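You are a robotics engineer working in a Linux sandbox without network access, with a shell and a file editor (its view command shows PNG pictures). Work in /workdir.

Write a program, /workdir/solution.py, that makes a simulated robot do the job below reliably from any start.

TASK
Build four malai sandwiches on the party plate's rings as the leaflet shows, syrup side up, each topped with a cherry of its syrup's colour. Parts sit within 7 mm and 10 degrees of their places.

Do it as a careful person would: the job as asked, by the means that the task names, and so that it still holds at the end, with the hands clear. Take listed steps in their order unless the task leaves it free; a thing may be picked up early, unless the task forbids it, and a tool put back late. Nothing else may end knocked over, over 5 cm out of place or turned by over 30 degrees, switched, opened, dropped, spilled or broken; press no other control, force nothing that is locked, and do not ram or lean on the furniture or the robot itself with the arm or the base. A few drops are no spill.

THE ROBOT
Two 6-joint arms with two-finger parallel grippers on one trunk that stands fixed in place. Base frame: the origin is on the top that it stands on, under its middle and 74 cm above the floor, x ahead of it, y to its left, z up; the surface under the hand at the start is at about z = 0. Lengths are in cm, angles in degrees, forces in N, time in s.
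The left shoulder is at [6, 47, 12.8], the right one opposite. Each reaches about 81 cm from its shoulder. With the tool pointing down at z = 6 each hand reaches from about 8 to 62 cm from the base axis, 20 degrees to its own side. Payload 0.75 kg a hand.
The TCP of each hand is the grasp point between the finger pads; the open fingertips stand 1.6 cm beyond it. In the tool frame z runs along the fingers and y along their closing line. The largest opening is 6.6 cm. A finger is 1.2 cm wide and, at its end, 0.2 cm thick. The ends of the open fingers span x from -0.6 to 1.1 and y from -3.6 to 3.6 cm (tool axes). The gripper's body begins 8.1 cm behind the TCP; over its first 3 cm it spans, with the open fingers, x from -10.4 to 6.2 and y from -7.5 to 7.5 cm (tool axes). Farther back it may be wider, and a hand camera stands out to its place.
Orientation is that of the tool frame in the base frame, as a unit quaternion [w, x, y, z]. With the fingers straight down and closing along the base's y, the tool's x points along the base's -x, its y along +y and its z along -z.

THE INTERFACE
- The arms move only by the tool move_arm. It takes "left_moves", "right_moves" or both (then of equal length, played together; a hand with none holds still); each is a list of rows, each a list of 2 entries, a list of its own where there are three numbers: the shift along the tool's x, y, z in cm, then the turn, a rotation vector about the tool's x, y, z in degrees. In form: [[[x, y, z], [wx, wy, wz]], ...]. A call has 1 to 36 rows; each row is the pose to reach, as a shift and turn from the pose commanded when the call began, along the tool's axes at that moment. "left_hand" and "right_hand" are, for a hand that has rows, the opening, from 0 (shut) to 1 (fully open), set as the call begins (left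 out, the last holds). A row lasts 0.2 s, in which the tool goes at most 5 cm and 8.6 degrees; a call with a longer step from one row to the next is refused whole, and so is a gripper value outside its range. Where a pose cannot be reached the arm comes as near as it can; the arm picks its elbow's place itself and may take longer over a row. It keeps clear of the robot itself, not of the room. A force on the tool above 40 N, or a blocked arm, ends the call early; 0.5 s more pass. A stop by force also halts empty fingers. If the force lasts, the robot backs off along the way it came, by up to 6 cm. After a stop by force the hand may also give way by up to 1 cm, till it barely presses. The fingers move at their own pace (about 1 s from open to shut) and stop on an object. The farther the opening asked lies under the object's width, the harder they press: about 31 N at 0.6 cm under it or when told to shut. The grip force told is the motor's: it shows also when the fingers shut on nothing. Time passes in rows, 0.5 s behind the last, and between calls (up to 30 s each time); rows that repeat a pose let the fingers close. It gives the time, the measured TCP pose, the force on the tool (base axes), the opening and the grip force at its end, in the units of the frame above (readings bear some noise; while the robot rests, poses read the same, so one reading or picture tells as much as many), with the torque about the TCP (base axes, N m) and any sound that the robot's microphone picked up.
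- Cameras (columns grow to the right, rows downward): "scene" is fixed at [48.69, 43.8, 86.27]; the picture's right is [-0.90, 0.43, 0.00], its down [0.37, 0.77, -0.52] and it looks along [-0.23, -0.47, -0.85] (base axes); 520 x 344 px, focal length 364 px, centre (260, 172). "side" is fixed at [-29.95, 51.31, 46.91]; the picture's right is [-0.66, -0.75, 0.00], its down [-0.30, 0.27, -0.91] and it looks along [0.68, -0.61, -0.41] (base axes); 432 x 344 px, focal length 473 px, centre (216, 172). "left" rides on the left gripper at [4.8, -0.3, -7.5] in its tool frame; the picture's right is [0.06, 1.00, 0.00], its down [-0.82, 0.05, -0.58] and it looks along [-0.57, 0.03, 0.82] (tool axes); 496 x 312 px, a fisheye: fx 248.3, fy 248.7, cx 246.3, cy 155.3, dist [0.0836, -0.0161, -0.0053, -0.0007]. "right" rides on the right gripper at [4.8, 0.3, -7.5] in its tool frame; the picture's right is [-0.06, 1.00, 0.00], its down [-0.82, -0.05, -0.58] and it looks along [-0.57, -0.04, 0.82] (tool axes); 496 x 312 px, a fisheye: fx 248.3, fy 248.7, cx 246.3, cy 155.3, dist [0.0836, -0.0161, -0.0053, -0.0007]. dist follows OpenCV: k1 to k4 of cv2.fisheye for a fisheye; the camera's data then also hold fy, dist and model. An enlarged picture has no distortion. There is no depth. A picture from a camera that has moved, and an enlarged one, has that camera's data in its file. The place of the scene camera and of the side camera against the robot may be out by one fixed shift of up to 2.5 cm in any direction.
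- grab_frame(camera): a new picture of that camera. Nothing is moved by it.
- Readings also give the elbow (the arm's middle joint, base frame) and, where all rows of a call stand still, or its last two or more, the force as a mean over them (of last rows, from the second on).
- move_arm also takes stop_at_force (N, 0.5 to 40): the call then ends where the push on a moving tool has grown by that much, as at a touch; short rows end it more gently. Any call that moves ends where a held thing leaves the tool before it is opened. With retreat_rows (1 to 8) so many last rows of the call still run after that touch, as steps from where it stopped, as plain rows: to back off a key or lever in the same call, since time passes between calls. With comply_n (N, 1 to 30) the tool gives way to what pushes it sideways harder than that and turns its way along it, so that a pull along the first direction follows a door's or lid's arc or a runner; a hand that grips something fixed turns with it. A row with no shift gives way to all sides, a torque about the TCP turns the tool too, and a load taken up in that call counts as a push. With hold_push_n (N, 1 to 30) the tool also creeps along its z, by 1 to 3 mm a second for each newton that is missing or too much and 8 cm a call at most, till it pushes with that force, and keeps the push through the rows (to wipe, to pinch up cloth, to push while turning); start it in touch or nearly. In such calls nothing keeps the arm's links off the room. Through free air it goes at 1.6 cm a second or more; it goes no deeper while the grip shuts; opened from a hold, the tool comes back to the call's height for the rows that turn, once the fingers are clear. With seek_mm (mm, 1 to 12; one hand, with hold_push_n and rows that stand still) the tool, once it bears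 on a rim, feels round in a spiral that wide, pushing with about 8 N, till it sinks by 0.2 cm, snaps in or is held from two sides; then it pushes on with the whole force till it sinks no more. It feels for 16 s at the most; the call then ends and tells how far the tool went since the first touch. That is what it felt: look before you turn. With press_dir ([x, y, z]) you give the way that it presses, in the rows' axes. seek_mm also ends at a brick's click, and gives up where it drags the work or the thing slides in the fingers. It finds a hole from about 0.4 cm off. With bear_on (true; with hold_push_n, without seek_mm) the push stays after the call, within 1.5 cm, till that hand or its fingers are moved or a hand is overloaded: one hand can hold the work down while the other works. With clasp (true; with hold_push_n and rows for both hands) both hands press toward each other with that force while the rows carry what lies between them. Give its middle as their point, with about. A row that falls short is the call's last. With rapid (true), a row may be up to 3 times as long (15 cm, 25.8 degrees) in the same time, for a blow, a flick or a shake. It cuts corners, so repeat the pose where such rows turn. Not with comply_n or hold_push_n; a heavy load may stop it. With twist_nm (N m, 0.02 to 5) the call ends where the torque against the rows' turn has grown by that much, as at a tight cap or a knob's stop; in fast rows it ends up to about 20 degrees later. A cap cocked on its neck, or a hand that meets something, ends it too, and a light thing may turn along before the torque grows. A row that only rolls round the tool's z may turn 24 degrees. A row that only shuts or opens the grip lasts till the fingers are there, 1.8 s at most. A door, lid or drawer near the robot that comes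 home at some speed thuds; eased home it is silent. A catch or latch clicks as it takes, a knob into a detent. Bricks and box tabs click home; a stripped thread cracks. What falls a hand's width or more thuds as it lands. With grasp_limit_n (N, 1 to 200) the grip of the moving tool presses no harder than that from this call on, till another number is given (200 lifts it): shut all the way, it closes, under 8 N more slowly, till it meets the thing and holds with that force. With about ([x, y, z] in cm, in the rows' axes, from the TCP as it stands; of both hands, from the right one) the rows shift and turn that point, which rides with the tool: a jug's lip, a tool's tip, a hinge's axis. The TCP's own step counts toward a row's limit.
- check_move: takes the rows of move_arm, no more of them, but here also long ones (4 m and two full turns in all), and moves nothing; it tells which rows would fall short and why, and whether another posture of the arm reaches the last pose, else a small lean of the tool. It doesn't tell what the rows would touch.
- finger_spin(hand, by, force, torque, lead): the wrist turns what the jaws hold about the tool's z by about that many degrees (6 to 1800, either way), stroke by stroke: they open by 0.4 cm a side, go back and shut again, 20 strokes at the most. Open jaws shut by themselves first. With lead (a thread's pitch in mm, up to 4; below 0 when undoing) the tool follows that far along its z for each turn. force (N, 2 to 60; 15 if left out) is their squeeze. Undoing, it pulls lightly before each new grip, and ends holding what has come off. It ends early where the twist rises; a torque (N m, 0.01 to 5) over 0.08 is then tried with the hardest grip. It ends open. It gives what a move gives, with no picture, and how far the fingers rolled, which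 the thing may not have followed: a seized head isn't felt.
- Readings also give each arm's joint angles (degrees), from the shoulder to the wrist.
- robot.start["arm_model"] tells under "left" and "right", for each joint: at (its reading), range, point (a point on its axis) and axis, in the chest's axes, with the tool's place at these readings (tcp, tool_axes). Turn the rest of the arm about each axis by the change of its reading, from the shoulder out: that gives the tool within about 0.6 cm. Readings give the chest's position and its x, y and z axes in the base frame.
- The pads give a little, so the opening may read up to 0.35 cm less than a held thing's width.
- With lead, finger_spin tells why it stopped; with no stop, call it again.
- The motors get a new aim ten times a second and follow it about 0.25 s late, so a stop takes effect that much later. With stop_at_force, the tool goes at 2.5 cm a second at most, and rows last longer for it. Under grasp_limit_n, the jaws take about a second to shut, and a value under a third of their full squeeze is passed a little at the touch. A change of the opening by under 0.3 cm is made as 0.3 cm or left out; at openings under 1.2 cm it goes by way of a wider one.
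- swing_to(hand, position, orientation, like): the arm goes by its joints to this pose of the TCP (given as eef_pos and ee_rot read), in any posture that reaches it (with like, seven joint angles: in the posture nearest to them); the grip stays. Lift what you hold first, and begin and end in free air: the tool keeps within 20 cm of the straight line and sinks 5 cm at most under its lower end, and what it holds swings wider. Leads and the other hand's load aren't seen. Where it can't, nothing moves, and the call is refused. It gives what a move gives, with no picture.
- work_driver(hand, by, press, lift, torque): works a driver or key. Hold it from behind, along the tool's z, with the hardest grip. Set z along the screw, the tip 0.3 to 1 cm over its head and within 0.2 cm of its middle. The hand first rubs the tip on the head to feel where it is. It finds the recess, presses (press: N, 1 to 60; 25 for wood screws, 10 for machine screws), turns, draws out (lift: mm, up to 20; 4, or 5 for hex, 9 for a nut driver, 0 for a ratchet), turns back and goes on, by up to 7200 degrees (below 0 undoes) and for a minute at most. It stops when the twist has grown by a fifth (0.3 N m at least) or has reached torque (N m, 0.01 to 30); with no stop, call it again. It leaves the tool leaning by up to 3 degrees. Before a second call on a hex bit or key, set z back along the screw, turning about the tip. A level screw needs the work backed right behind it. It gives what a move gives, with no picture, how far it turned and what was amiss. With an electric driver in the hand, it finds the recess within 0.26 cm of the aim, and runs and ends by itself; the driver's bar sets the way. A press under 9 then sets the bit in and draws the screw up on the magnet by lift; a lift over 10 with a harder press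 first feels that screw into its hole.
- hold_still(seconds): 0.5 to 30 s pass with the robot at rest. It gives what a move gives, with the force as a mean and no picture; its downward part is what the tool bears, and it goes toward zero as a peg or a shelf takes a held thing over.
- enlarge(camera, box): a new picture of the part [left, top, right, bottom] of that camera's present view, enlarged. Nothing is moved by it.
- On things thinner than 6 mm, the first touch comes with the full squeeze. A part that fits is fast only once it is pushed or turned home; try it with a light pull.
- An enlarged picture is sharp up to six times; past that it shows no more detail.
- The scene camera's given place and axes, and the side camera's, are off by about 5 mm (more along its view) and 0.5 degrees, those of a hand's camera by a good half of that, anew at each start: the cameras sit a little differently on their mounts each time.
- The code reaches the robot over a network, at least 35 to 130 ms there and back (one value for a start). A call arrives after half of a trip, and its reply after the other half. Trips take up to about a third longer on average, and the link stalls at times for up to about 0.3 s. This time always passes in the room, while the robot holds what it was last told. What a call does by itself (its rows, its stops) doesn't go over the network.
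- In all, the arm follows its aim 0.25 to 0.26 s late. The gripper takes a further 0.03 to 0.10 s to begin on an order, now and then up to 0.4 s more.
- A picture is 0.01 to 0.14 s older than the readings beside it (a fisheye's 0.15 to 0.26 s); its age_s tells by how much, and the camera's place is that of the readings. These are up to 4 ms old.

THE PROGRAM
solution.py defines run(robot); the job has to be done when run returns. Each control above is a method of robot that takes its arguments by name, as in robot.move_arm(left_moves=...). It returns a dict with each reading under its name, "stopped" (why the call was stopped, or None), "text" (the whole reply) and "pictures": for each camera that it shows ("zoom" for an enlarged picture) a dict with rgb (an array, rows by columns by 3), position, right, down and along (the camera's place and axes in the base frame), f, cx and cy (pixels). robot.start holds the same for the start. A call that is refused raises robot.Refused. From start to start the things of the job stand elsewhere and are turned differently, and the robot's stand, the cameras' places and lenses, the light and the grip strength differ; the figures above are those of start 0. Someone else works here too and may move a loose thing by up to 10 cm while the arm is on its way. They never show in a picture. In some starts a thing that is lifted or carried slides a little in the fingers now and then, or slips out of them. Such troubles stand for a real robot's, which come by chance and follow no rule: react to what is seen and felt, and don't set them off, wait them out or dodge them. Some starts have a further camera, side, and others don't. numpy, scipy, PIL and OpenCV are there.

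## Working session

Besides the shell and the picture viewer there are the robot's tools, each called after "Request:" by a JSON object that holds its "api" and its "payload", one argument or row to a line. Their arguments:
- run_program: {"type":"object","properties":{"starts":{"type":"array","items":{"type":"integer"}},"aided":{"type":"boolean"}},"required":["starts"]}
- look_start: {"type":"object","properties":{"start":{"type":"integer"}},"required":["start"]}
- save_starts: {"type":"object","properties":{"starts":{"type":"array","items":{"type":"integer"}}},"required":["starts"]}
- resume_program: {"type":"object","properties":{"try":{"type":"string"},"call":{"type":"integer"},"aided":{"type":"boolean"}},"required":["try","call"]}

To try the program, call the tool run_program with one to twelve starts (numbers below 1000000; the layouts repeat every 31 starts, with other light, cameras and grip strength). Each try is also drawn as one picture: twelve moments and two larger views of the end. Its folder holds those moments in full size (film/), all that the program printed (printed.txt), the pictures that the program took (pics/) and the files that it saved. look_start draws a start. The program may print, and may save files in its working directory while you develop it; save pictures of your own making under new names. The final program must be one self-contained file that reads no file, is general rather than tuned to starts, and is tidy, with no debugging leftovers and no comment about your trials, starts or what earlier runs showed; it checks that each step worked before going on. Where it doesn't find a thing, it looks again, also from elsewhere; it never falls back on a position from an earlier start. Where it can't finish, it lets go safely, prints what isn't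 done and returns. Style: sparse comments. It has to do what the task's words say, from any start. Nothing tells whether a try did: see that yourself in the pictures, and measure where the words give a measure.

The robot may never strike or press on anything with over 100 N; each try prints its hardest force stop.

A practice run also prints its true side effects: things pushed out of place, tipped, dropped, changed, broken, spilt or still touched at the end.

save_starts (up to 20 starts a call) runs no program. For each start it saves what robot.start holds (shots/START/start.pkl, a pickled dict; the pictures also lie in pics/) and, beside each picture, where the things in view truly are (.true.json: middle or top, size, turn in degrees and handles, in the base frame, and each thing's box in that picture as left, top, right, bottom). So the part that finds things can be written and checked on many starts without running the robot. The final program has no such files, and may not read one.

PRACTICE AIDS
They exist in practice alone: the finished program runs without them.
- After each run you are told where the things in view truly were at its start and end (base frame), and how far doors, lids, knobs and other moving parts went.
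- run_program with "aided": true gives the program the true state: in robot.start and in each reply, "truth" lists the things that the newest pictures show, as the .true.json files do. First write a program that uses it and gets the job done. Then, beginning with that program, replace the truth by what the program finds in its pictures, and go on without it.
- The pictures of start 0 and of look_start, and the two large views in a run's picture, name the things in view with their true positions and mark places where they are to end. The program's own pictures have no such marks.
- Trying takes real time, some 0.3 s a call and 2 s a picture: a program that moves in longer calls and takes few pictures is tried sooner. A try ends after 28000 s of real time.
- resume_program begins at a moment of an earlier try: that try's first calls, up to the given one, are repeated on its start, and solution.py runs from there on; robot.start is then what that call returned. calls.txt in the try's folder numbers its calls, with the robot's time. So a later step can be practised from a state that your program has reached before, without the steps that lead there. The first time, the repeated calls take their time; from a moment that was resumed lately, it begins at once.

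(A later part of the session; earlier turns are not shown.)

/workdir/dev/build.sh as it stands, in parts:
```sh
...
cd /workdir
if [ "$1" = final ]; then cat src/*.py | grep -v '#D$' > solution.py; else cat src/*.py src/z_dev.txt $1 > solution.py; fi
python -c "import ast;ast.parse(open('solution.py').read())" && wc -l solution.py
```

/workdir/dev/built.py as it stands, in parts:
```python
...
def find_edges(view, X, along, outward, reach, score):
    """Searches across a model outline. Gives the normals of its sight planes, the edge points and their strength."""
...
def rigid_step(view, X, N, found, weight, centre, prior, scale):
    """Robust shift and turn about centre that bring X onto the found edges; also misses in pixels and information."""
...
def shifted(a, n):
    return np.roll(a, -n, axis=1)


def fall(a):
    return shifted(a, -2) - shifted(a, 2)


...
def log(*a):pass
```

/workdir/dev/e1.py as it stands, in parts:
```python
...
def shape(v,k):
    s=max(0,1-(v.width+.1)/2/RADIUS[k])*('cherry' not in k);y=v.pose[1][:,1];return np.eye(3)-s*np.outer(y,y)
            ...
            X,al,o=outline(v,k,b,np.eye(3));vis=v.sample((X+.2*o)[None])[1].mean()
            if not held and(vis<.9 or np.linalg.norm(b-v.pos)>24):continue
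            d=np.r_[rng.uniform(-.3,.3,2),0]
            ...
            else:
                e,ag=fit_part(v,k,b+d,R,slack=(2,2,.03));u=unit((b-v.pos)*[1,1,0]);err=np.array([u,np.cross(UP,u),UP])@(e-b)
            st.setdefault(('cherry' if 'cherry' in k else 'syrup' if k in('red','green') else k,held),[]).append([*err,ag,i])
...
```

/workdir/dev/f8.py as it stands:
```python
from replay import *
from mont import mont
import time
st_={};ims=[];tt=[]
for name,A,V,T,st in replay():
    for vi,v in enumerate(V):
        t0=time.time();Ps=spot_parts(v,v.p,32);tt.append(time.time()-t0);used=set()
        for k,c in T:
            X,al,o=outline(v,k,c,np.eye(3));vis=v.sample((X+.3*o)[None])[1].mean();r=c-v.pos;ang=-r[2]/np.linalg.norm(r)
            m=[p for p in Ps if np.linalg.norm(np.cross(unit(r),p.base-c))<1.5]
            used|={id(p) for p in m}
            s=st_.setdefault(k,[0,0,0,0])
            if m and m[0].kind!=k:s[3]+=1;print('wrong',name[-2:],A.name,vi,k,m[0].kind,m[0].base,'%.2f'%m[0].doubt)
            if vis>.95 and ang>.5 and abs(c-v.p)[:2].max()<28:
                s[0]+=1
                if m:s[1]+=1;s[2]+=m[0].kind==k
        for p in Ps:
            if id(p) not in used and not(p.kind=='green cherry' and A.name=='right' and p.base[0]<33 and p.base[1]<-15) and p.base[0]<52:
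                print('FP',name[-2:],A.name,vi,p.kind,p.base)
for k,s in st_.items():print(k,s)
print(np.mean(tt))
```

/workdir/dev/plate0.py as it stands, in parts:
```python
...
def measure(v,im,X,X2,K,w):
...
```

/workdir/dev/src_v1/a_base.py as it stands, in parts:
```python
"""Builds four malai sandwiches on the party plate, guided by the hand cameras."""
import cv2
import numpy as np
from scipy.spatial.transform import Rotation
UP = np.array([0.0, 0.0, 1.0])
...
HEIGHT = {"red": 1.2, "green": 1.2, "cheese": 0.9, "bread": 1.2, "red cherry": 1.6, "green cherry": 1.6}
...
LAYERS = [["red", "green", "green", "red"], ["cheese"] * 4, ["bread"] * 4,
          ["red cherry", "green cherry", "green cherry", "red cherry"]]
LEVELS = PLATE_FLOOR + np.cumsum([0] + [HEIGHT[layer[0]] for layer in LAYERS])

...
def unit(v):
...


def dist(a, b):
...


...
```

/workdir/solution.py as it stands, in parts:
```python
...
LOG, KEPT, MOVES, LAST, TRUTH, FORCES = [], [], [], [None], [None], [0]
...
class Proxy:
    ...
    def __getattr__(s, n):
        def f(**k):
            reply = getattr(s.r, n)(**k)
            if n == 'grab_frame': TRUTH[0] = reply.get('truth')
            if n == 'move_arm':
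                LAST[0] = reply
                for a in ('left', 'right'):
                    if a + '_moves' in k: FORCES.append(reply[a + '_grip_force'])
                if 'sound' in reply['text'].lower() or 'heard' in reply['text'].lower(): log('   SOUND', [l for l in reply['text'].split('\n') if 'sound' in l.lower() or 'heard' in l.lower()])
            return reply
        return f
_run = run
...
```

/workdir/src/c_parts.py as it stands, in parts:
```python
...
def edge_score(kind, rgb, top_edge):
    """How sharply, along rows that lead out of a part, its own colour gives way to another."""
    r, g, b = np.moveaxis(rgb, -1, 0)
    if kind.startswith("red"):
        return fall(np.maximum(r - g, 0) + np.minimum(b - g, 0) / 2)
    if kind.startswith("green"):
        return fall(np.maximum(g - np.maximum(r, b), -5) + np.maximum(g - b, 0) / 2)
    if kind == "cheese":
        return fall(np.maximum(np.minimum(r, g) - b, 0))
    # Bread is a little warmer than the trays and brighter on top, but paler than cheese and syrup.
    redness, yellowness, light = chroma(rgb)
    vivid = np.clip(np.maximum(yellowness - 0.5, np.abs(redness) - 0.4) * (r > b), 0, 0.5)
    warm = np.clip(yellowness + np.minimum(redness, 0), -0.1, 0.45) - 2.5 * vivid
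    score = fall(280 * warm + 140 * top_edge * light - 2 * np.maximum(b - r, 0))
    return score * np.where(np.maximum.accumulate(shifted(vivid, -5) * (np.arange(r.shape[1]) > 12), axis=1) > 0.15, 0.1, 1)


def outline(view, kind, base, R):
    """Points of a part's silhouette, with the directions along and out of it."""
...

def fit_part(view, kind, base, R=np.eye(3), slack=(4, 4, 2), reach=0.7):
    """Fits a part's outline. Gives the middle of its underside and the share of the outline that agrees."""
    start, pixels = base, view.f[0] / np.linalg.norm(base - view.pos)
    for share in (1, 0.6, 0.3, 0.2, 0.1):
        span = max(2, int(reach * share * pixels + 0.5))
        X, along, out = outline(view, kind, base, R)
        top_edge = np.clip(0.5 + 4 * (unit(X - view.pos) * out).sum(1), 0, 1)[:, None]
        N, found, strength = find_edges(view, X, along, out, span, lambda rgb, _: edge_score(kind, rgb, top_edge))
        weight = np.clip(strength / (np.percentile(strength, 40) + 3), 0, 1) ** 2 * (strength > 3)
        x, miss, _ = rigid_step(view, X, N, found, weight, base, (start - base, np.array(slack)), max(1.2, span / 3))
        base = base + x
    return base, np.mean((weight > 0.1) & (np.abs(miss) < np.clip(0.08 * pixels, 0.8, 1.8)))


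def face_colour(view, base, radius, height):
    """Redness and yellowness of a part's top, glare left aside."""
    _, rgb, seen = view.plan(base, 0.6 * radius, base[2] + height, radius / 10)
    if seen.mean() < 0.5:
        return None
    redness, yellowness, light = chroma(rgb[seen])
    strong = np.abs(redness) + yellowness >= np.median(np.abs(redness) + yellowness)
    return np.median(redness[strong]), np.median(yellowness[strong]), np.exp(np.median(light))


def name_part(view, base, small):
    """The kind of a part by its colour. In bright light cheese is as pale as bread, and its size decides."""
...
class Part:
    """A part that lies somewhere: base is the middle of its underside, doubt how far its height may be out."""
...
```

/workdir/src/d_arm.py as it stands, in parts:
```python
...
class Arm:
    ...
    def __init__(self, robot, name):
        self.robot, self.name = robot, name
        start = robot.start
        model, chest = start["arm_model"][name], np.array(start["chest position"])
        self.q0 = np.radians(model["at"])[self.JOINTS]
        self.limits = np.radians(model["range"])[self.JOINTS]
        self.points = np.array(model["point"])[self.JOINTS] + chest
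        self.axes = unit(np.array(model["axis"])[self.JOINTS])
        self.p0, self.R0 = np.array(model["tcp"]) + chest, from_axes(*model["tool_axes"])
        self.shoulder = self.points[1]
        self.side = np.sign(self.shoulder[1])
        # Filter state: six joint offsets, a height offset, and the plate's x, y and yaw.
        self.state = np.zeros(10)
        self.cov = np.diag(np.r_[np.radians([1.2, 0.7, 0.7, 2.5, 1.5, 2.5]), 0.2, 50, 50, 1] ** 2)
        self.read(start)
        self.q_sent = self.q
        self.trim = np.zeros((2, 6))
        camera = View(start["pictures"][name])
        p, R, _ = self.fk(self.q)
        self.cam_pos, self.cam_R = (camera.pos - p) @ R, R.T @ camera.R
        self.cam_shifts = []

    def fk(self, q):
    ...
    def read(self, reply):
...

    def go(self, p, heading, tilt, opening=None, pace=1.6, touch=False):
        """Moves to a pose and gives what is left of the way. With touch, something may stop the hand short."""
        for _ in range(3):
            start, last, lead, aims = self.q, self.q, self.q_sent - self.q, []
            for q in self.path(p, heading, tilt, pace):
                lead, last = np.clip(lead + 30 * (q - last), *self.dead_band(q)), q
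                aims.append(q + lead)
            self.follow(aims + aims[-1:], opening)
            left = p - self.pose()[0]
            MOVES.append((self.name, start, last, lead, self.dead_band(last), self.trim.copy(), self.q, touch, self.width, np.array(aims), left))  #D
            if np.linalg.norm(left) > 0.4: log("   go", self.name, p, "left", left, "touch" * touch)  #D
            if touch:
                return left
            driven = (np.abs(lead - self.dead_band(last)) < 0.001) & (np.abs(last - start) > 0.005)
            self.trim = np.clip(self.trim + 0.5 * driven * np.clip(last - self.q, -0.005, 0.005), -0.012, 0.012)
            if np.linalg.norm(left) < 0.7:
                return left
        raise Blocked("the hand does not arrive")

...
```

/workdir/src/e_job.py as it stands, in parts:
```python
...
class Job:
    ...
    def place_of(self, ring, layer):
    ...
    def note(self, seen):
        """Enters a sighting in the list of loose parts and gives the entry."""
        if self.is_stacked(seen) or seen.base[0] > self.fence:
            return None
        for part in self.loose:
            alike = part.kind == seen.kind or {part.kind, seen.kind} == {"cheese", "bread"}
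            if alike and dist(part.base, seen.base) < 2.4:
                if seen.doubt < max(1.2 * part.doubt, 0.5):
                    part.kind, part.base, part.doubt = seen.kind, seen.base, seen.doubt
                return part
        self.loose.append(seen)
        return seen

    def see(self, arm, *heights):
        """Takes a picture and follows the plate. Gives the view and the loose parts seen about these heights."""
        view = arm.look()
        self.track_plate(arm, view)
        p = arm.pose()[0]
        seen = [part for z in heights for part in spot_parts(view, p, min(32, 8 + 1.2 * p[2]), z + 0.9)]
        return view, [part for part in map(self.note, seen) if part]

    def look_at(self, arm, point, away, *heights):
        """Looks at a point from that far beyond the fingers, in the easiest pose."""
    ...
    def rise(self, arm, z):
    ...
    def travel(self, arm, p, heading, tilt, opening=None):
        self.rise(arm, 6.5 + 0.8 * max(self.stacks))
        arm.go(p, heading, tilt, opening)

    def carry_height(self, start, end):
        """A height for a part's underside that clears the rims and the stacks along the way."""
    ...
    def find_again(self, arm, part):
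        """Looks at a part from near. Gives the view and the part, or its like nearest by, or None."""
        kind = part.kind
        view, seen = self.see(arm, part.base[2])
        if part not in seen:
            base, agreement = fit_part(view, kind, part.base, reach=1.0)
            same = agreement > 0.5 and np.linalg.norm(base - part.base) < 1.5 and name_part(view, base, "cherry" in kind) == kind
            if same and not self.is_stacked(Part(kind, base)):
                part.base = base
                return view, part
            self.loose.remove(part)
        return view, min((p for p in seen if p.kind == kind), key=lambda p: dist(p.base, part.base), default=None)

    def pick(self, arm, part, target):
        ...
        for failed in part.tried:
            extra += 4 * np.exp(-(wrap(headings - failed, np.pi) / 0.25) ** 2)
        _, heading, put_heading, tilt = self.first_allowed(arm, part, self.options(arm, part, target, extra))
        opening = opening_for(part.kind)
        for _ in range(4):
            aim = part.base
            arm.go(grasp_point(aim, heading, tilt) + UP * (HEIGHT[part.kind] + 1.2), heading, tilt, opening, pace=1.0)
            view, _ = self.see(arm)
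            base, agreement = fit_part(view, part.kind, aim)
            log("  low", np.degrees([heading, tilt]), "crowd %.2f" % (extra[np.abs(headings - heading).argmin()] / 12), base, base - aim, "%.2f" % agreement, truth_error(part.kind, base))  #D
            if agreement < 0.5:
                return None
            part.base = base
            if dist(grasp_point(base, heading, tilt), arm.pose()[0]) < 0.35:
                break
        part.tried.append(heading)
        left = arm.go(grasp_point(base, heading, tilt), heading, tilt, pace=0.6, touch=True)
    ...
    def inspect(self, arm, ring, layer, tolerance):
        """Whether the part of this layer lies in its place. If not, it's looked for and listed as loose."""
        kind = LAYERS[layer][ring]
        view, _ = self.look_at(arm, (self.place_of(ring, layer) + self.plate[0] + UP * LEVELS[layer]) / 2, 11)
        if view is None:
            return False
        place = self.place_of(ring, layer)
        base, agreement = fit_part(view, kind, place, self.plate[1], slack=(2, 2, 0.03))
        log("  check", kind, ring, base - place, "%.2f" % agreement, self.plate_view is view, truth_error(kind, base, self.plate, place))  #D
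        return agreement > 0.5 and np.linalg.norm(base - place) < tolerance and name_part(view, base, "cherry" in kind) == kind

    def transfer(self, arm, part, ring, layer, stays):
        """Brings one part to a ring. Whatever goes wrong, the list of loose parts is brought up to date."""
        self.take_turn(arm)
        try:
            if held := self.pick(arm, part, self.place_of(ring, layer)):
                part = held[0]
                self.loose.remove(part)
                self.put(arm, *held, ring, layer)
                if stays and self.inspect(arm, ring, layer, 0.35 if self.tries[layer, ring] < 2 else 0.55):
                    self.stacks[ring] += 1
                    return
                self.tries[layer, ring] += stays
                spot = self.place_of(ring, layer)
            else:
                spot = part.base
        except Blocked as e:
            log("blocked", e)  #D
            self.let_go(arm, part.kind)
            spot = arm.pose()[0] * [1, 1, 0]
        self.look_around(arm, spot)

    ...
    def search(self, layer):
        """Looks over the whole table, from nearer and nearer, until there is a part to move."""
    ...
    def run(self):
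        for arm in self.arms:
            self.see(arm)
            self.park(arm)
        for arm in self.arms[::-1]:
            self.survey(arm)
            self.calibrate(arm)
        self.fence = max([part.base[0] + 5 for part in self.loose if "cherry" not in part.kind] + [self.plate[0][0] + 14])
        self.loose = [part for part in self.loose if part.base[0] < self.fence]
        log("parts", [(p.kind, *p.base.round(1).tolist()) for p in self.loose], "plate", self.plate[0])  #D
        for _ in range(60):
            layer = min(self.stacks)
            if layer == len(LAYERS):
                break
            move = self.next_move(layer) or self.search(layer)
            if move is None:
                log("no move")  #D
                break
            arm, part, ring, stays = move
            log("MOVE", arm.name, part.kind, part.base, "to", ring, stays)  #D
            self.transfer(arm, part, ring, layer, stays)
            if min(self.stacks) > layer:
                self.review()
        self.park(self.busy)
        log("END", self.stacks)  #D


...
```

View /workdir/dev/m.png

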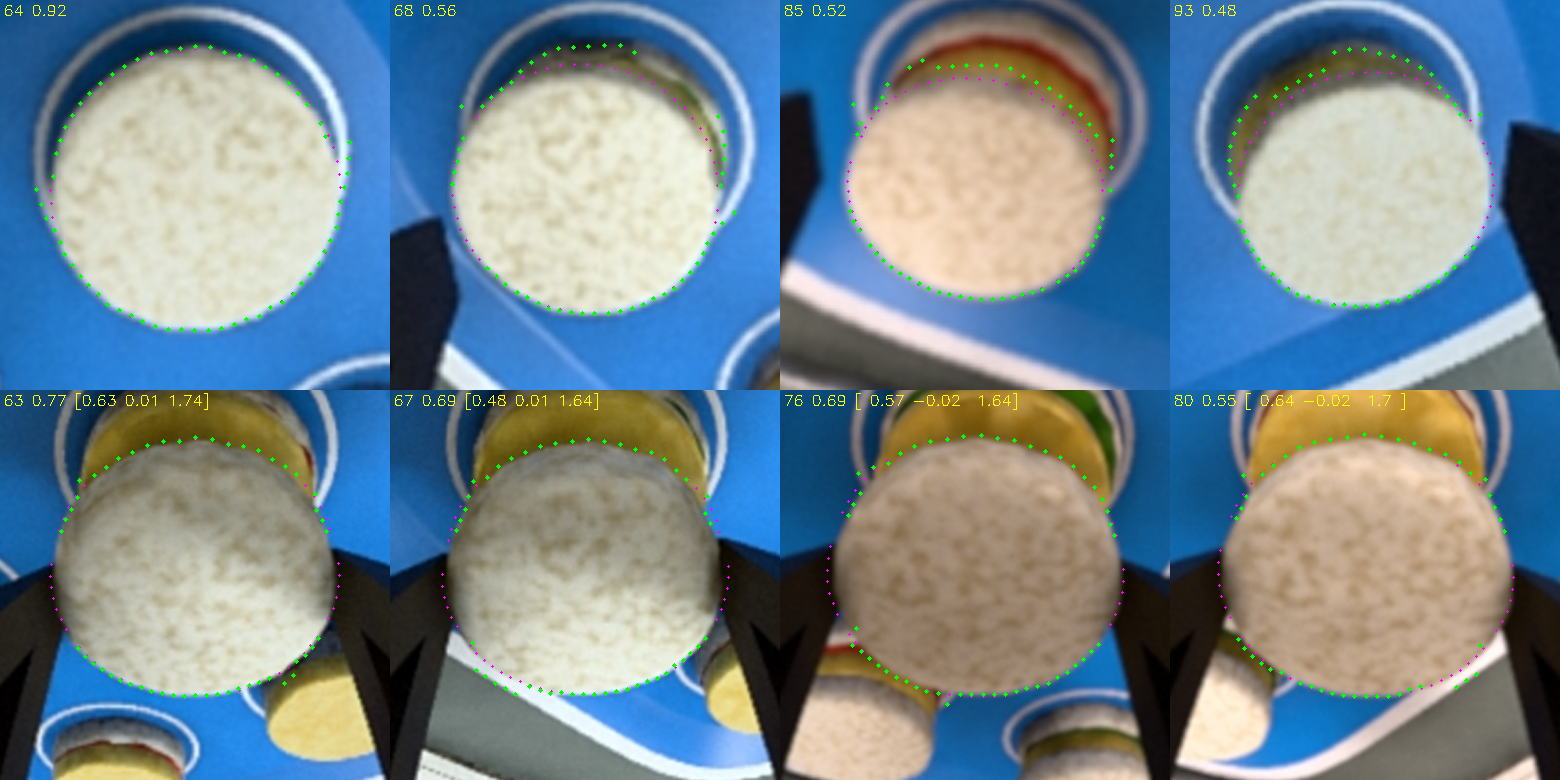

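```bash
cd /workdir && python - <<'EOF'
s=open('src/c_parts.py').read()
a=s.index("def fit_part(");b=s.index("def face_colour(")
s=s[:a]+'''def fit_part(view, kind, base, R=np.eye(3), slack=(4, 4, 2), reach=0.7, stacked=False):
    """Fits a part's outline. Gives the middle of its underside and the share of the outline that agrees.

    A stacked part keeps its height, and its near side, where the layers below show, is left out.
    """
    start, pixels = base, view.f[0] / np.linalg.norm(base - view.pos)
    slack = np.array((2, 2, 0.02) if stacked else slack)
    for share in (1, 0.6, 0.3, 0.2, 0.1):
        span = max(2, int(reach * share * pixels + 0.5))
        X, along, out = outline(view, kind, base, R)
        top_edge = np.clip(0.5 + 4 * (unit(X - view.pos) * out).sum(1), 0, 1)
        used = top_edge >= (0.6 if stacked and "cherry" not in kind else 0)
        X, along, out, top_edge = X[used], along[used], out[used], top_edge[used, None]
        N, found, strength = find_edges(view, X, along, out, span, lambda rgb, _: edge_score(kind, rgb, top_edge))
        weight = np.clip(strength / (np.percentile(strength, 40) + 3), 0, 1) ** 2 * (strength > 3)
        x, miss, _ = rigid_step(view, X, N, found, weight, base, (start - base, slack), max(1.2, span / 3))
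        base = base + x
    return base, np.mean((weight > 0.1) & (np.abs(miss) < np.clip(0.08 * pixels, 0.8, 1.8)))


'''+s[b:]
s=s.replace('''    vivid = np.clip(np.maximum(yellowness - 0.5, np.abs(redness) - 0.4) * (r > b), 0, 0.5)
    warm = np.clip(yellowness + np.minimum(redness, 0), -0.1, 0.45) - 2.5 * vivid
    score = fall(280 * warm + 140 * top_edge * light - 2 * np.maximum(b - r, 0))
    return score * np.where(np.maximum.accumulate(shifted(vivid, -5) * (np.arange(r.shape[1]) > 12), axis=1) > 0.15, 0.1, 1)
''','''    warm = np.clip(yellowness + np.minimum(redness, 0), -0.1, 0.35)
    vivid = np.maximum(0.68 * g - b - 3, 0) + np.maximum(0.68 * r - g - 3, 0)
    return fall(280 * warm + 140 * top_edge * light - 2 * np.maximum(b - r, 0) - 12 * vivid)
''')
open('src/c_parts.py','w').write(s)
s=open('src/a_base.py').read()
s=s.replace("[HEIGHT[layer[0]] for layer in LAYERS]","[HEIGHT[layer[0]] - 0.03 for layer in LAYERS]")
open('src/a_base.py','w').write(s)

s=open('src/d_arm.py').read()
s=s.replace("        self.q_sent = self.q\n        self.trim","        self.q_sent, self.in_step = self.q, False\n        self.trim")
s=s.replace("                self.q_sent = self.q\n","                self.q_sent, self.in_step = self.q, False\n")
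s=s.replace('''    def go(self, p''','''    def get_in_step(self):
        """Rows count from the commanded pose, which isn't told: this sets it to a known one. For free air only."""
        p, R, _ = self.fk(self.q_sent)
        x, y, z, w = Rotation.from_matrix(R).as_quat()
        like = np.insert(np.degrees(self.q), 2, 0).tolist()
        with suppress(self.robot.Refused):
            self.read(self.robot.swing_to(hand=self.name, position=p.tolist(), orientation=[w, x, y, z], like=like))
            self.in_step = True

    def go(self, p''')
s=s.replace("self.trim + 0.5 * driven","self.trim + 0.25 * driven")
open('src/d_arm.py','w').write(s)
s=open('src/a_base.py').read()
s=s.replace("import cv2\n","from contextlib import suppress\n\nimport cv2\n")
open('src/a_base.py','w').write(s)

s=open('src/e_job.py').read()
s=s.replace("        self.rise(arm, 6.5 + 0.8 * max(self.stacks))\n","        self.rise(arm, 6.5 + 0.8 * max(self.stacks))\n        if not arm.in_step:\n            arm.get_in_step()\n")
s=s.replace("fit_part(view, kind, place, self.plate[1], slack=(2, 2, 0.03))","fit_part(view, kind, place, self.plate[1], stacked=True)")
s=s.replace('''    def see(self''','''    def measure(self, view, part):
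        """Fits a loose part anew; on top of a sandwich its height is known."""
        for ring, n in enumerate(self.stacks):
            if n and dist(part.base, place := self.place_of(ring, n)) < 1.5:
                return fit_part(view, part.kind, np.r_[part.base[:2], place[2]], stacked=True)
        return fit_part(view, part.kind, part.base, reach=0.9)

    def see(self''')
s=s.replace("fit_part(view, kind, part.base, reach=1.0)","self.measure(view, part)").replace("fit_part(view, part.kind, aim)","self.measure(view, part)")
s=s.replace("return view, [part for part in map(self.note, seen) if part]","return view, [part for part in dict.fromkeys(map(self.note, seen)) if part]")
s=s.replace('''        """Whether the part of this layer lies in its place. If not, it's looked for and listed as loose."""
        kind = LAYERS[layer][ring]
        view, _ = self.look_at(arm, (self.place_of(ring, layer) + self.plate[0] + UP * LEVELS[layer]) / 2, 11)
''','''        """Whether the part of this layer lies in its place. One that lies a little off is listed as loose."""
        kind = LAYERS[layer][ring]
        view, _ = self.look_at(arm, 0.65 * self.place_of(ring, layer) + 0.35 * self.plate[0], 12)
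''')
s=s.replace('''        return agreement > 0.5 and np.linalg.norm(base - place) < tolerance and name_part(view, base, "cherry" in kind) == kind
''','''        if agreement < 0.5 or name_part(view, base, "cherry" in kind) != kind:
            return False
        if dist(base, place) > tolerance:
            self.loose.append(Part(kind, base))
        return dist(base, place) <= tolerance
''')
s=s.replace("if stays and self.inspect(arm, ring, layer, 0.35 if self.tries[layer, ring] < 2 else 0.55):","if self.inspect(arm, ring, layer, stays * (0.4 if self.tries[layer, ring] < 2 else 0.6) - 1e-6):")
s=s.replace("        for _ in range(60):","        for _ in range(45):")
open('src/e_job.py','w').write(s)
s=open('src/z_dev.txt').read()
s=s.replace("                    if a + '_moves' in k: FORCES.append(reply[a + '_grip_force'])\n","""                    if a + '_moves' in k:
                        if reply[a + '_grip_force'] > 5.5: log('   FORCE', a, reply[a + '_grip_force'], reply[a + '_grip_width'], k.get(a + '_hand'))
                        FORCES.append(reply[a + '_grip_force'])
""")
open('src/z_dev.txt','w').write(s)
EOF
sed -i 's/e,ag=fit_part(v,k,b+d,R,slack=(2,2,.03))/e,ag=fit_part(v,k,b+d,R,stacked=True)/' dev/e1.py; python dev/e1.py 009_start31 009_start0; python dev/f8.py | tail -7; dev/build.sh
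```

```text
('bread', False) 44 mean [ 0.08 -0.01  0.  ] sd [0.07 0.03 0.  ] max [0.23 0.08 0.01] ag [0.49 0.81 0.92] worst 88.0 82.0
('bread', np.True_) 7 mean [ 0.1   0.05 -0.1 ] sd [0.04 0.03 0.07] max [0.15 0.1  0.18] ag [0.58 0.59 0.69] worst 123.0 123.0
('cheese', False) 53 mean [-0.07  0.02  0.  ] sd [0.14 0.03 0.  ] max [0.53 0.15 0.01] ag [0.17 0.36 1.  ] worst 123.0 63.0
('cheese', np.True_) 10 mean [-0.05  0.01  0.07] sd [0.08 0.04 0.07] max [0.19 0.09 0.18] ag [0.64 0.64 0.73] worst 41.0 41.0
('cherry', False) 11 mean [ 0.08  0.05 -0.  ] sd [0.05 0.03 0.  ] max [0.17 0.1  0.01] ag [0.88 0.89 1.  ] worst 148.0 141.0
('cherry', np.True_) 4 mean [-0.02  0.07  0.02] sd [0.04 0.06 0.05] max [0.08 0.13 0.08] ag [0.58 0.58 0.59] worst 131.0 131.0
('syrup', False) 37 mean [-0.05 -0.03  0.  ] sd [0.17 0.09 0.  ] max [0.87 0.49 0.  ] ag [0.12 0.15 0.86] worst 46.0 79.0
('syrup', np.True_) 9 mean [-0.09 -0.01  0.13] sd [0.05 0.05 0.06] max [0.17 0.1  0.24] ag [0.73 0.73 0.75] worst 33.0 21.0
red [63, 62, 62, 0]
cheese [134, 134, 133, 1]
bread [214, 207, 207, 2]
red cherry [108, 108, 108, 0]
green [59, 59, 59, 0]
green cherry [58, 58, 58, 0]
0.09303502424767143
1068 solution.py
```

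```bash
cd /workdir && sed -i 's/(0.6 if stacked and "cherry" not in kind else 0)/(0.6 if stacked and kind in PALE else 0)/' src/c_parts.py && sed -i 's/== {"cheese", "bread"}/== PALE/' src/e_job.py && sed -i 's/^SYRUP = /PALE = {"cheese", "bread"}\nSYRUP = /' src/a_base.py && sed -i 's/if not held and(vis<.9 or/if not held and(v.width<6.2 or vis<.9 or/' dev/e1.py && dev/build.sh && cat > dev/sum.py <<'EOF'
# summary of runs: true final errors from the last views / events
import sys,re,glob,pickle,numpy as np
for d in sorted(glob.glob('/workdir/runs/'+sys.argv[1]+'_*')):
    L=open(d+'/log.txt').read().split('\n')
    ev=[l[:int(sys.argv[2]) if len(sys.argv)>2 else 150] for l in L if re.search(r'!!|blocked|SOUND|FORCE|around|no move|Error|plate False| False T| False $|search|END',l)]
    print('==',d.split('/')[-1],'moves',sum('MOVE' in l for l in L))
    for l in ev[:25]:print('  ',l)
EOF
```

```text
1069 solution.py
```

Request:
{"api": "run_program", "payload": {
  "starts": [1,13,28,16,30],
  "aided": true
}}

```text
start 1: the program ran to its end; ended at 660 s after 414 calls; force stops 0; side effects: none; picture: runs/011_start1/film.png
truly, at the start (base frame, cm): party plate middle [29.9, -7.2, 0.9], turned -88.0 degrees; red syrup round middle [26.5, 28.1, 1.0], turned -89.0 degrees; malai cheese disc middle [23.3, -42.5, 0.9], turned -89.0 degrees; small white bread round middle [43.5, 28.3, 1.0], turned -89.0 degrees; red candied cherry middle [30.2, 12.5, 1.2], turned -89.0 degrees; green syrup round middle [35.0, 28.2, 1.0], turned -89.0 degrees; malai cheese disc middle [34.4, -43.7, 0.9], turned -90.0 degrees; small white bread round middle [43.6, 19.7, 1.0], turned -89.0 degrees; green candied cherry middle [39.2, 12.7, 1.2], turned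 -89.0 degrees; red syrup round middle [35.1, 19.6, 1.0], turned -89.0 degrees; malai cheese disc middle [34.4, -35.1, 0.9], turned -90.0 degrees; small white bread round middle [42.9, -43.7, 1.0], turned -90.0 degrees; red candied cherry middle [38.4, -28.1, 1.2], turned -90.0 degrees; green syrup round middle [26.6, 19.5, 1.0], turned -89.0 degrees; malai cheese disc middle [13.6, -29.3, 0.5], turned 153.0 degrees; small white bread round middle [42.9, -35.1, 1.0], turned -90.0 degrees
truly, at the end (base frame, cm): party plate middle [30.0, -7.1, 0.9], turned -88.0 degrees; red syrup round middle [34.5, -2.3, 1.1], turned -110.0 degrees; malai cheese disc middle [34.8, -11.8, 2.1], turned -44.0 degrees; small white bread round middle [34.6, -2.4, 3.1], turned -93.0 degrees; red candied cherry middle [34.5, -2.4, 4.5], turned -93.0 degrees; green syrup round middle [25.1, -2.4, 1.1], turned -126.0 degrees; malai cheese disc middle [34.7, -2.5, 2.1], turned -44.0 degrees; small white bread round middle [25.1, -2.7, 3.1], turned -103.0 degrees; green candied cherry middle [25.1, -2.6, 4.5], turned -112.0 degrees; red syrup round middle [25.3, -11.8, 1.1], turned -119.0 degrees; malai cheese disc middle [25.1, -2.6, 2.1], turned -51.0 degrees; small white bread round middle [34.9, -11.6, 3.1], turned -39.0 degrees; red candied cherry middle [25.4, -12.0, 4.5], turned -64.0 degrees; green syrup round middle [34.8, -11.4, 1.1], turned -65.0 degrees; malai cheese disc middle [25.3, -11.8, 2.1], turned 117.0 degrees; small white bread round middle [25.4, -11.8, 3.1], turned -32.0 degrees
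~~~^^^^^^^^^^^^^^^^^^^^^^^^^^^
  File "solution.py", line 586, in go
    self.follow(aims + aims[-1:], opening)
    ~~~~~~~~~~~^^^^^^^^^^^^^^^^^^^^^^^^^^^
  File "solution.py", line 568, in follow
    raise Blocked(reply["stopped"] or "out of reach")
<run_path>.Blocked: stopped in row 10 (right hand): the arm was blocked (upper arm on something outside); the commanded pose is now the measured one

views 126 moves 20 blocked 1 grip 12.8 [126] Traceback (most recent call last):
  File "solution.py t 659.7

start 13: the program ran to its end; ended at 743 s after 524 calls; force stops 0; side effects: none; picture: runs/011_start13/film.png
truly, at the start (base frame, cm): party plate middle [29.5, -5.5, 0.9], turned 180.0 degrees; red syrup round middle [25.3, 29.2, 1.0], turned -88.0 degrees; malai cheese disc middle [15.3, -31.3, 0.5], turned 123.0 degrees; small white bread round middle [42.3, 29.9, 1.0], turned -88.0 degrees; red candied cherry middle [29.4, 13.8, 1.2], turned -88.0 degrees; green syrup round middle [33.8, 29.6, 1.0], turned -88.0 degrees; malai cheese disc middle [34.2, -42.8, 0.9], turned -90.0 degrees; small white bread round middle [42.6, 21.3, 1.0], turned -88.0 degrees; green candied cherry middle [38.4, 14.1, 1.2], turned -88.0 degrees; red syrup round middle [34.1, 21.0, 1.0], turned -88.0 degrees; malai cheese disc middle [34.2, -34.2, 0.9], turned -90.0 degrees; small white bread round middle [42.7, -42.8, 1.0], turned -90.0 degrees; red candied cherry middle [38.2, -27.2, 1.2], turned -90.0 degrees; green syrup round middle [25.6, 20.6, 1.0], turned -88.0 degrees; malai cheese disc middle [25.1, -44.8, 0.9], turned -180.0 degrees; small white bread round middle [42.7, -34.2, 1.0], turned -90.0 degrees
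truly, at the end (base frame, cm): party plate middle [29.8, -5.3, 0.9], turned 179.0 degrees; red syrup round middle [34.4, -0.5, 1.1], turned -104.0 degrees; malai cheese disc middle [25.1, -9.9, 2.1], turned -99.0 degrees; small white bread round middle [42.3, 29.9, 1.0], turned -88.0 degrees; red candied cherry middle [29.4, 13.8, 1.2], turned -88.0 degrees; green syrup round middle [25.0, -0.4, 1.1], turned -125.0 degrees; malai cheese disc middle [34.3, -0.5, 2.1], turned -11.0 degrees; small white bread round middle [42.6, 21.3, 1.0], turned -88.0 degrees; green candied cherry middle [38.4, 14.1, 1.2], turned -88.0 degrees; red syrup round middle [24.9, -9.8, 1.1], turned -117.0 degrees; malai cheese disc middle [25.0, -0.3, 2.1], turned -37.0 degrees; small white bread round middle [42.7, -42.8, 1.0], turned -90.0 degrees; red candied cherry middle [38.2, -27.2, 1.2], turned -90.0 degrees; green syrup round middle [34.3, -9.8, 1.1], turned -68.0 degrees; malai cheese disc middle [34.4, -10.1, 2.1], turned -180.0 degrees; small white bread round middle [42.7, -34.2, 1.0], turned -90.0 degrees
views 191 moves 45 blocked 0 grip 12.4 [191] END [2, 2, 2, 2] t 743.3

start 28: the program ran to its end; ended at 910 s after 618 calls; force stops 0; side effects: none; picture: runs/011_start28/film.png
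truly, at the start (base frame, cm): party plate middle [31.9, -7.2, 0.9], turned -93.0 degrees; red syrup round middle [25.7, 28.8, 1.0], turned -90.0 degrees; malai cheese disc middle [23.4, -45.2, 0.9], turned -122.0 degrees; small white bread round middle [42.7, 28.8, 1.0], turned -90.0 degrees; red candied cherry middle [29.2, 13.2, 1.2], turned -90.0 degrees; green syrup round middle [34.2, 28.8, 1.0], turned -90.0 degrees; malai cheese disc middle [34.2, -42.8, 0.9], turned -90.0 degrees; small white bread round middle [42.7, 20.2, 1.0], turned -90.0 degrees; green candied cherry middle [38.2, 13.2, 1.2], turned -90.0 degrees; red syrup round middle [34.2, 20.2, 1.0], turned -90.0 degrees; malai cheese disc middle [34.2, -34.2, 0.9], turned -90.0 degrees; small white bread round middle [42.7, -42.8, 1.0], turned -90.0 degrees; red candied cherry middle [38.2, -27.2, 1.2], turned -90.0 degrees; green syrup round middle [25.7, 20.2, 1.0], turned -90.0 degrees; malai cheese disc middle [17.4, -31.5, 0.5], turned 130.0 degrees; small white bread round middle [42.7, -34.2, 1.0], turned -90.0 degrees
truly, at the end (base frame, cm): party plate middle [31.5, -7.5, 0.9], turned -92.0 degrees; red syrup round middle [38.0, -2.7, 1.1], turned -107.0 degrees; malai cheese disc middle [36.2, -12.4, 2.1], turned -113.0 degrees; small white bread round middle [36.0, -12.3, 3.1], turned 120.0 degrees; red candied cherry middle [36.5, -3.2, 4.5], turned -99.0 degrees; green syrup round middle [27.0, -2.5, 1.1], turned -119.0 degrees; malai cheese disc middle [38.1, -3.1, 2.1], turned -46.0 degrees; small white bread round middle [27.0, -2.8, 3.1], turned -102.0 degrees; green candied cherry middle [27.0, -2.7, 4.5], turned -112.0 degrees; red syrup round middle [26.5, -11.7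, 1.1], turned -91.0 degrees; malai cheese disc middle [27.0, -2.5, 2.1], turned -27.0 degrees; small white bread round middle [26.7, -12.1, 3.1], turned 29.0 degrees; red candied cherry middle [26.6, -12.1, 4.5], turned -63.0 degrees; green syrup round middle [35.9, -12.0, 1.1], turned -134.0 degrees; malai cheese disc middle [26.6, -12.1, 2.1], turned 175.0 degrees; small white bread round middle [36.5, -3.4, 3.1], turned 9.0 degrees
views 185 moves 28 blocked 0 grip 8.7 [185] END [4, 4, 4, 4] t 909.7

start 16: the program ran to its end; ended at 1154 s after 858 calls; force stops 0; side effects: none; picture: runs/011_start16/film.png
truly, at the start (base frame, cm): party plate middle [33.3, -7.4, 0.9], turned -93.0 degrees; red syrup round middle [24.7, 26.7, 1.0], turned -86.0 degrees; malai cheese disc middle [24.5, -38.6, 0.9], turned 86.0 degrees; small white bread round middle [41.7, 28.0, 1.0], turned -86.0 degrees; red candied cherry middle [29.4, 11.4, 1.2], turned -86.0 degrees; green syrup round middle [33.2, 27.3, 1.0], turned -86.0 degrees; malai cheese disc middle [35.4, -42.3, 0.9], turned -89.0 degrees; small white bread round middle [42.3, 19.4, 1.0], turned -86.0 degrees; green candied cherry middle [38.4, 12.1, 1.2], turned -86.0 degrees; red syrup round middle [33.8, 18.8, 1.0], turned -86.0 degrees; malai cheese disc middle [35.3, -33.7, 0.9], turned -89.0 degrees; small white bread round middle [43.9, -42.2, 1.0], turned -89.0 degrees; red candied cherry middle [39.2, -26.6, 1.2], turned -89.0 degrees; green syrup round middle [25.4, 18.1, 1.0], turned -86.0 degrees; malai cheese disc middle [16.6, -37.6, 0.5], turned -9.0 degrees; small white bread round middle [43.8, -33.6, 1.0], turned -89.0 degrees
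truly, at the end (base frame, cm): party plate middle [33.4, -7.4, 0.9], turned -92.0 degrees; red syrup round middle [38.2, -3.0, 1.1], turned -95.0 degrees; malai cheese disc middle [38.1, -3.0, 2.1], turned 156.0 degrees; small white bread round middle [41.6, 28.0, 1.0], turned -86.0 degrees; red candied cherry middle [29.4, 11.4, 1.2], turned -86.0 degrees; green syrup round middle [28.7, -2.5, 1.1], turned -115.0 degrees; malai cheese disc middle [28.5, -11.9, 2.1], turned 76.0 degrees; small white bread round middle [42.3, 19.4, 1.0], turned -86.0 degrees; green candied cherry middle [38.4, 12.1, 1.2], turned -86.0 degrees; red syrup round middle [28.2, -12.4, 1.1], turned -89.0 degrees; malai cheese disc middle [28.8, -2.3, 2.1], turned -125.0 degrees; small white bread round middle [43.9, -42.2, 1.0], turned -89.0 degrees; red candied cherry middle [39.2, -26.6, 1.2], turned -89.0 degrees; green syrup round middle [37.8, -12.0, 1.1], turned -126.0 degrees; malai cheese disc middle [38.0, -12.3, 2.1], turned 11.0 degrees; small white bread round middle [43.8, -33.6, 1.0], turned -89.0 degrees
~~~~^^^^^^^^^^^^^^^^^^^^^^^^^^^
  File "solution.py", line 586, in go
    self.follow(aims + aims[-1:], opening)
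    ~~~~~~~~~~~^^^^^^^^^^^^^^^^^^^^^^^^^^^
  File "solution.py", line 568, in follow
    raise Blocked(reply["stopped"] or "out of reach")
<run_path>.Blocked: stopped in row 9 (right hand): the arm was blocked (upper arm on something outside); the commanded pose is now the measured one

views 336 moves 19 blocked 1 grip 5.1 [336] Traceback (most recent call last):
  File "solution.py t 1153.5

start 30: the program ran to its end; ended at 576 s after 393 calls; force stops 0; side effects: none; picture: runs/011_start30/film.png
truly, at the start (base frame, cm): party plate middle [33.0, -6.5, 0.9], turned -91.0 degrees; red syrup round middle [25.7, 26.8, 1.0], turned -90.0 degrees; malai cheese disc middle [25.7, -42.8, 0.9], turned -90.0 degrees; small white bread round middle [42.7, 26.8, 1.0], turned -90.0 degrees; red candied cherry middle [29.2, 11.2, 1.2], turned -90.0 degrees; green syrup round middle [34.2, 26.8, 1.0], turned -90.0 degrees; malai cheese disc middle [34.2, -42.8, 0.9], turned -90.0 degrees; small white bread round middle [42.7, 18.2, 1.0], turned -90.0 degrees; green candied cherry middle [38.2, 11.2, 1.2], turned -90.0 degrees; red syrup round middle [34.2, 18.2, 1.0], turned -90.0 degrees; malai cheese disc middle [34.2, -34.2, 0.9], turned -90.0 degrees; small white bread round middle [42.7, -42.8, 1.0], turned -90.0 degrees; red candied cherry middle [38.2, -27.2, 1.2], turned -90.0 degrees; green syrup round middle [25.7, 18.2, 1.0], turned -90.0 degrees; malai cheese disc middle [17.4, -36.4, 0.5], turned 129.0 degrees; small white bread round middle [42.7, -34.2, 1.0], turned -90.0 degrees
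truly, at the end (base frame, cm): party plate middle [32.9, -6.5, 0.9], turned -91.0 degrees; red syrup round middle [37.7, -1.8, 1.1], turned -90.0 degrees; malai cheese disc middle [37.5, -11.3, 2.1], turned -53.0 degrees; small white bread round middle [28.4, -1.8, 3.1], turned -111.0 degrees; red candied cherry middle [37.9, -1.8, 4.5], turned -100.0 degrees; green syrup round middle [28.3, -1.6, 1.1], turned -123.0 degrees; malai cheese disc middle [37.6, -1.8, 2.1], turned -44.0 degrees; small white bread round middle [28.2, -11.1, 3.1], turned -115.0 degrees; green candied cherry middle [28.3, -1.7, 4.5], turned -107.0 degrees; red syrup round middle [28.1, -10.9, 1.1], turned -94.0 degrees; malai cheese disc middle [28.3, -1.9, 2.1], turned -50.0 degrees; small white bread round middle [37.9, -1.8, 3.1], turned -31.0 degrees; red candied cherry middle [28.1, -11.1, 4.5], turned -68.0 degrees; green syrup round middle [37.5, -11.1, 1.1], turned -131.0 degrees; malai cheese disc middle [28.1, -11.2, 2.1], turned 174.0 degrees; small white bread round middle [37.5, -11.4, 3.1], turned -41.0 degrees
views 108 moves 18 blocked 1 grip 11.3 [108] END [4, 4, 4, 4] t 575.8
```

```bash
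cd /workdir; python dev/sum.py 011 130 | grep -v FORCE | cut -c1-135 | head -100; grep -h FORCE runs/011*/log.txt | awk '{print $4,$5,$6}' | head -30 | tr '\n' ';'
```

```text
== 011_start1 moves 20
   [89]   around [ 29.32 -27.88   0.07] [('green cherry', array([ 29.32, -27.88,   0.07]))]
   [92]   around [ 29.24 -27.65   0.09] [('green cherry', array([ 29.24, -27.65,   0.09]))]
   [95]   around [ 29.17 -27.83   0.07] [('green cherry', array([ 29.17, -27.83,   0.07]))]
   [98]   around [ 29.08 -27.65  -0.02] [('green cherry', array([ 29.08, -27.65,  -0.02]))]
   [101]   around [ 28.84 -27.91   0.13] [('green cherry', array([ 28.84, -27.91,   0.13]))]
   [126]    !! clock: 659.7
       move = self.next_move(layer) or self.search(layer)
     File "solution.py", line 979, in search
   <run_path>.Blocked: stopped in row 10 (right hand): the arm was blocked (upper arm on something outside); the commanded pose is no
== 011_start13 moves 45
   [43]   around [25.03 -0.44  1.54] [('cheese', array([25.01, -0.55,  1.5 ])), ('red cherry', array([28.94, 13.69,  0.4 ])), ('green
   [52]   around [34.46 -0.6   1.65] [('cheese', array([34.56, -0.6 ,  1.48])), ('bread', array([24.56,  0.65,  0.4 ])), ('green cher
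   [65]   around [24.85 -9.8   1.64] [('cheese', array([24.82, -9.75,  1.53])), ('red cherry', array([ 38.43, -26.8 ,   0.4 ]))]
   [67]   around [24.89 -9.67  1.06] [('cheese', array([24.84, -9.74,  1.53]))]
   [69]   around [24.91 -9.55  0.98] [('cheese', array([24.8 , -9.77,  1.45]))]
   [74]   around [24.87 -9.76  1.66] [('cheese', array([24.92, -9.7 ,  1.36])), ('red cherry', array([ 38.43, -26.8 ,   0.4 ]))]
   [79]   around [24.84 -9.78  1.66] [('cheese', array([24.93, -9.61,  1.33])), ('red cherry', array([ 38.43, -26.8 ,   0.4 ]))]
   [87]   around [25.03 -0.4   1.56] [('bread', array([ 34.99, -10.22,   0.4 ])), ('red cherry', array([28.94, 13.69,  0.4 ])), ('gre
   [121]   around [ 34.99 -10.22   0.4 ] [('bread', array([ 34.11, -10.26,   1.81])), ('bread', array([24.34, -8.56, -0.24]))]
   [123]   around [ 34.11 -10.26   1.81] [('bread', array([ 34.01, -10.29,   1.96])), ('bread', array([24.87, -9.64,  1.3 ]))]
   [125]   around [24.87 -9.64  1.3 ] []
   [129]   around [35.39 -9.2   2.61] [('bread', array([34.13, -9.91,  1.47]))]
   [131]   around [25.28  0.92  0.4 ] [('green cherry', array([38.07, 14.04,  0.4 ]))]
   [133]   around [34.13 -9.91  1.47] [('bread', array([ 34.  , -10.28,   1.96])), ('bread', array([24.44, -8.64, -0.23]))]
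   [135]   around [ 34.   -10.28   1.96] [('bread', array([ 34.01, -10.3 ,   1.94])), ('bread', array([24.88, -9.63,  1.27]))]
   [137]   around [24.88 -9.63  1.27] []
   [142]   around [34.43 -8.92  2.61] [('bread', array([34.59, -9.59,  0.62])), ('bread', array([24.72, -9.35,  0.81]))]
   [144]   around [24.72 -9.35  0.81] []
   [146]   around [34.59 -9.59  0.62] [('bread', array([ 34.02, -10.41,   1.9 ])), ('bread', array([24.36, -8.73, -0.27]))]
   [149]   around [34.66 -9.6   0.68] [('bread', array([ 34.02, -10.2 ,   1.87])), ('bread', array([24.36, -8.55, -0.21]))]
   [151]   around [24.36 -8.55 -0.21] []
   [155]   around [35.14 -9.39  2.57] [('bread', array([34.1 , -9.86,  1.55])), ('bread', array([24.71, -9.25,  0.75]))]
   [157]   around [24.71 -9.25  0.75] []
== 011_start16 moves 19
   [44]   around [29.54 -2.46  1.67] [('bread', array([29.33, -2.56,  1.35])), ('red cherry', array([29.37, 11.32,  0.4 ])), ('green 
   [49]   around [38.91 -2.97  1.66] [('cheese', array([38.87, -2.83,  1.47])), ('bread', array([29.52, -2.73,  1.79])), ('green cher
   [55]   around [ 35.79 -42.31   0.45] [('bread', array([ 44.36, -42.35,   0.4 ])), ('bread', array([ 44.32, -33.67,   0.4 ]))]
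   [60]   around [ 29.03 -11.82   1.7 ] [('bread', array([ 28.78, -12.11,   1.74])), ('red cherry', array([ 40.06, -26.44,   0.4 ]))]
   [97]   around [ 29.   -11.82   1.72] [('cheese', array([ 28.99, -11.86,   1.38])), ('red cherry', array([ 40.06, -26.44,   0.4 ]))
   [102]   around [ 28.97 -11.87   1.76] [('cheese', array([ 29.12, -11.87,   1.35])), ('red cherry', array([ 39.81, -26.77,   0.4 ])
   [104]   around [ 28.79 -12.26   1.75] [('bread', array([ 28.66, -12.44,   2.05])), ('red cherry', array([ 39.82, -26.75,   0.4 ]))
   [146]   around [ 29.01 -11.81   1.75] [('bread', array([ 29.24, -11.34,   0.53])), ('red cherry', array([ 39.74, -26.73,   0.4 ]))
   [189]   around [ 28.97 -11.85   1.7 ] [('bread', array([ 29.28, -11.51,   0.55])), ('red cherry', array([ 39.79, -26.73,   0.4 ]))
   [228]   around [ 29.27 -11.58   0.67] [('bread', array([ 29.26, -11.54,   0.58])), ('red cherry', array([ 39.77, -26.76,   0.4 ]))
   [275]   around [29.45 -2.44  1.65] [('red cherry', array([29.32, 11.48,  0.4 ])), ('green cherry', array([38.39, 12.18,  0.4 ])), 
   [277]   around [ 28.94 -11.83   1.69] [('bread', array([ 29.33, -11.46,   0.54])), ('red cherry', array([ 39.73, -26.76,   0.4 ]))
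   [336]    !! clock: 1153.5
       move = self.next_move(layer) or self.search(layer)
     File "solution.py", line 979, in search
   <run_path>.Blocked: stopped in row 9 (right hand): the arm was blocked (upper arm on something outside); the commanded pose is now
== 011_start28 moves 28
   [21]   carry [-62.91] slid [-0.01  0.03  0.18] 0.73 plate False [0. 0. 0.] Trel [ 0.08 -0.22 -0.09]
   [45]   around [25.77 -2.59  1.65] [('cheese', array([25.74, -2.65,  1.54])), ('red cherry', array([27.8 , 13.68,  0.4 ])), ('green
   [74]   carry [55.34] slid [ 0.15  0.   -0.14] 0.70 plate False [0. 0. 0.] Trel [-1.34  0.01  0.11]
   [75]   carry [55.34] slid [-0.01  0.02  0.02] 0.75 plate False [0. 0. 0.] Trel [-1.43  0.13  0.06]
   [76]   carry [55.34] slid [-0.    0.01  0.  ] 0.70 plate False [0. 0. 0.] Trel [-1.42  0.12  0.12]
   [77]   carry [55.34] slid [ 0.  0. -0.] 0.66 plate False [0. 0. 0.] Trel [-1.42  0.16  0.11]
   [79]   around [35.03 -3.03  2.49] [('green cherry', array([38.23, 13.12,  0.4 ]))]
   [82]   carry [56.57] slid [ 0.18 -0.07 -0.49] 0.44 plate False [0. 0. 0.] Trel [-0.14 -0.24  0.38]
   [83]   carry [56.57] slid [-0.05  0.1   0.35] 0.50 plate False [0. 0. 0.] Trel [-0.23 -0.05  0.12]
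   [84]   carry [56.57] slid [-0.03 -0.    0.06] 0.50 plate False [0. 0. 0.] Trel [-0.17  0.04  0.14]
   [85]   carry [56.57] slid [-0.11 -0.01  0.14] 0.59 plate False [0. 0. 0.] Trel [-0.08  0.13  0.04]
   [87]   around [35.06 -2.97  2.53] [('green cherry', array([38.23, 13.12,  0.4 ]))]
   [90]   around [35.43 -1.85  3.25] [('bread', array([37.87, -3.38,  2.33])), ('red cherry', array([ 37.09, -26.79,   0.4 ]))]
   [93]   around [37.87 -3.38  2.33] [('bread', array([37.25, -3.7 ,  3.03]))]
   [96]   around [37.37 -3.44  2.89] [('green cherry', array([38.23, 13.12,  0.4 ])), ('bread', array([35.73, -3.02,  4.24]))]
   [104]   around [35.04 -2.99  2.54] [('bread', array([37.7 , -3.56,  2.79])), ('green cherry', array([38.23, 13.12,  0.4 ]))]
   [107]   carry [56.59] slid [0.09 0.01 0.08] 0.61 plate False [0. 0. 0.] Trel [-0.08 -0.    0.07]
   [108]   carry [56.59] slid [-0.01  0.02 -0.03] 0.55 plate False [0. 0. 0.] Trel [-0.17  0.    0.12]
   [109]   carry [56.59] slid [ 0.   -0.   -0.01] 0.61 plate False [0. 0. 0.] Trel [-0.14 -0.03  0.1 ]
   [110]   carry [56.59] slid [-0.01  0.    0.02] 0.62 plate False [0. 0. 0.] Trel [-0.12 -0.    0.06]
== 011_start30 moves 18
   [62] blocked the part left the fingers
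   [63]   around [ 27.92 -11.02   0.  ] [('bread', array([ 27.98, -10.93,   2.7 ])), ('red cherry', array([ 38.29, -27.04,   0.4 ])),
   [78]   around [ 42.48 -42.61   0.4 ] [('red cherry', array([ 38.1 , -27.12,   0.4 ]))]
   [108] END [4, 4, 4, 4]
12.8 4.84 0.0;7.8 4.59 0.0;8.6 4.77 0.0;9.4 1.95 0.0;12.4 4.75 0.0;7.0 4.79 0.0;8.0 4.99 0.0;8.7 4.77 0.0;6.5 4.9 0.0;7.9 4.63 0.0;5.9 4.77 0.0;8.6 4.84 0.0;7.6 4.88 0.0;8.7 4.82 0.0;11.3 4.69 0.0;5.6 4.84 0.0;
```

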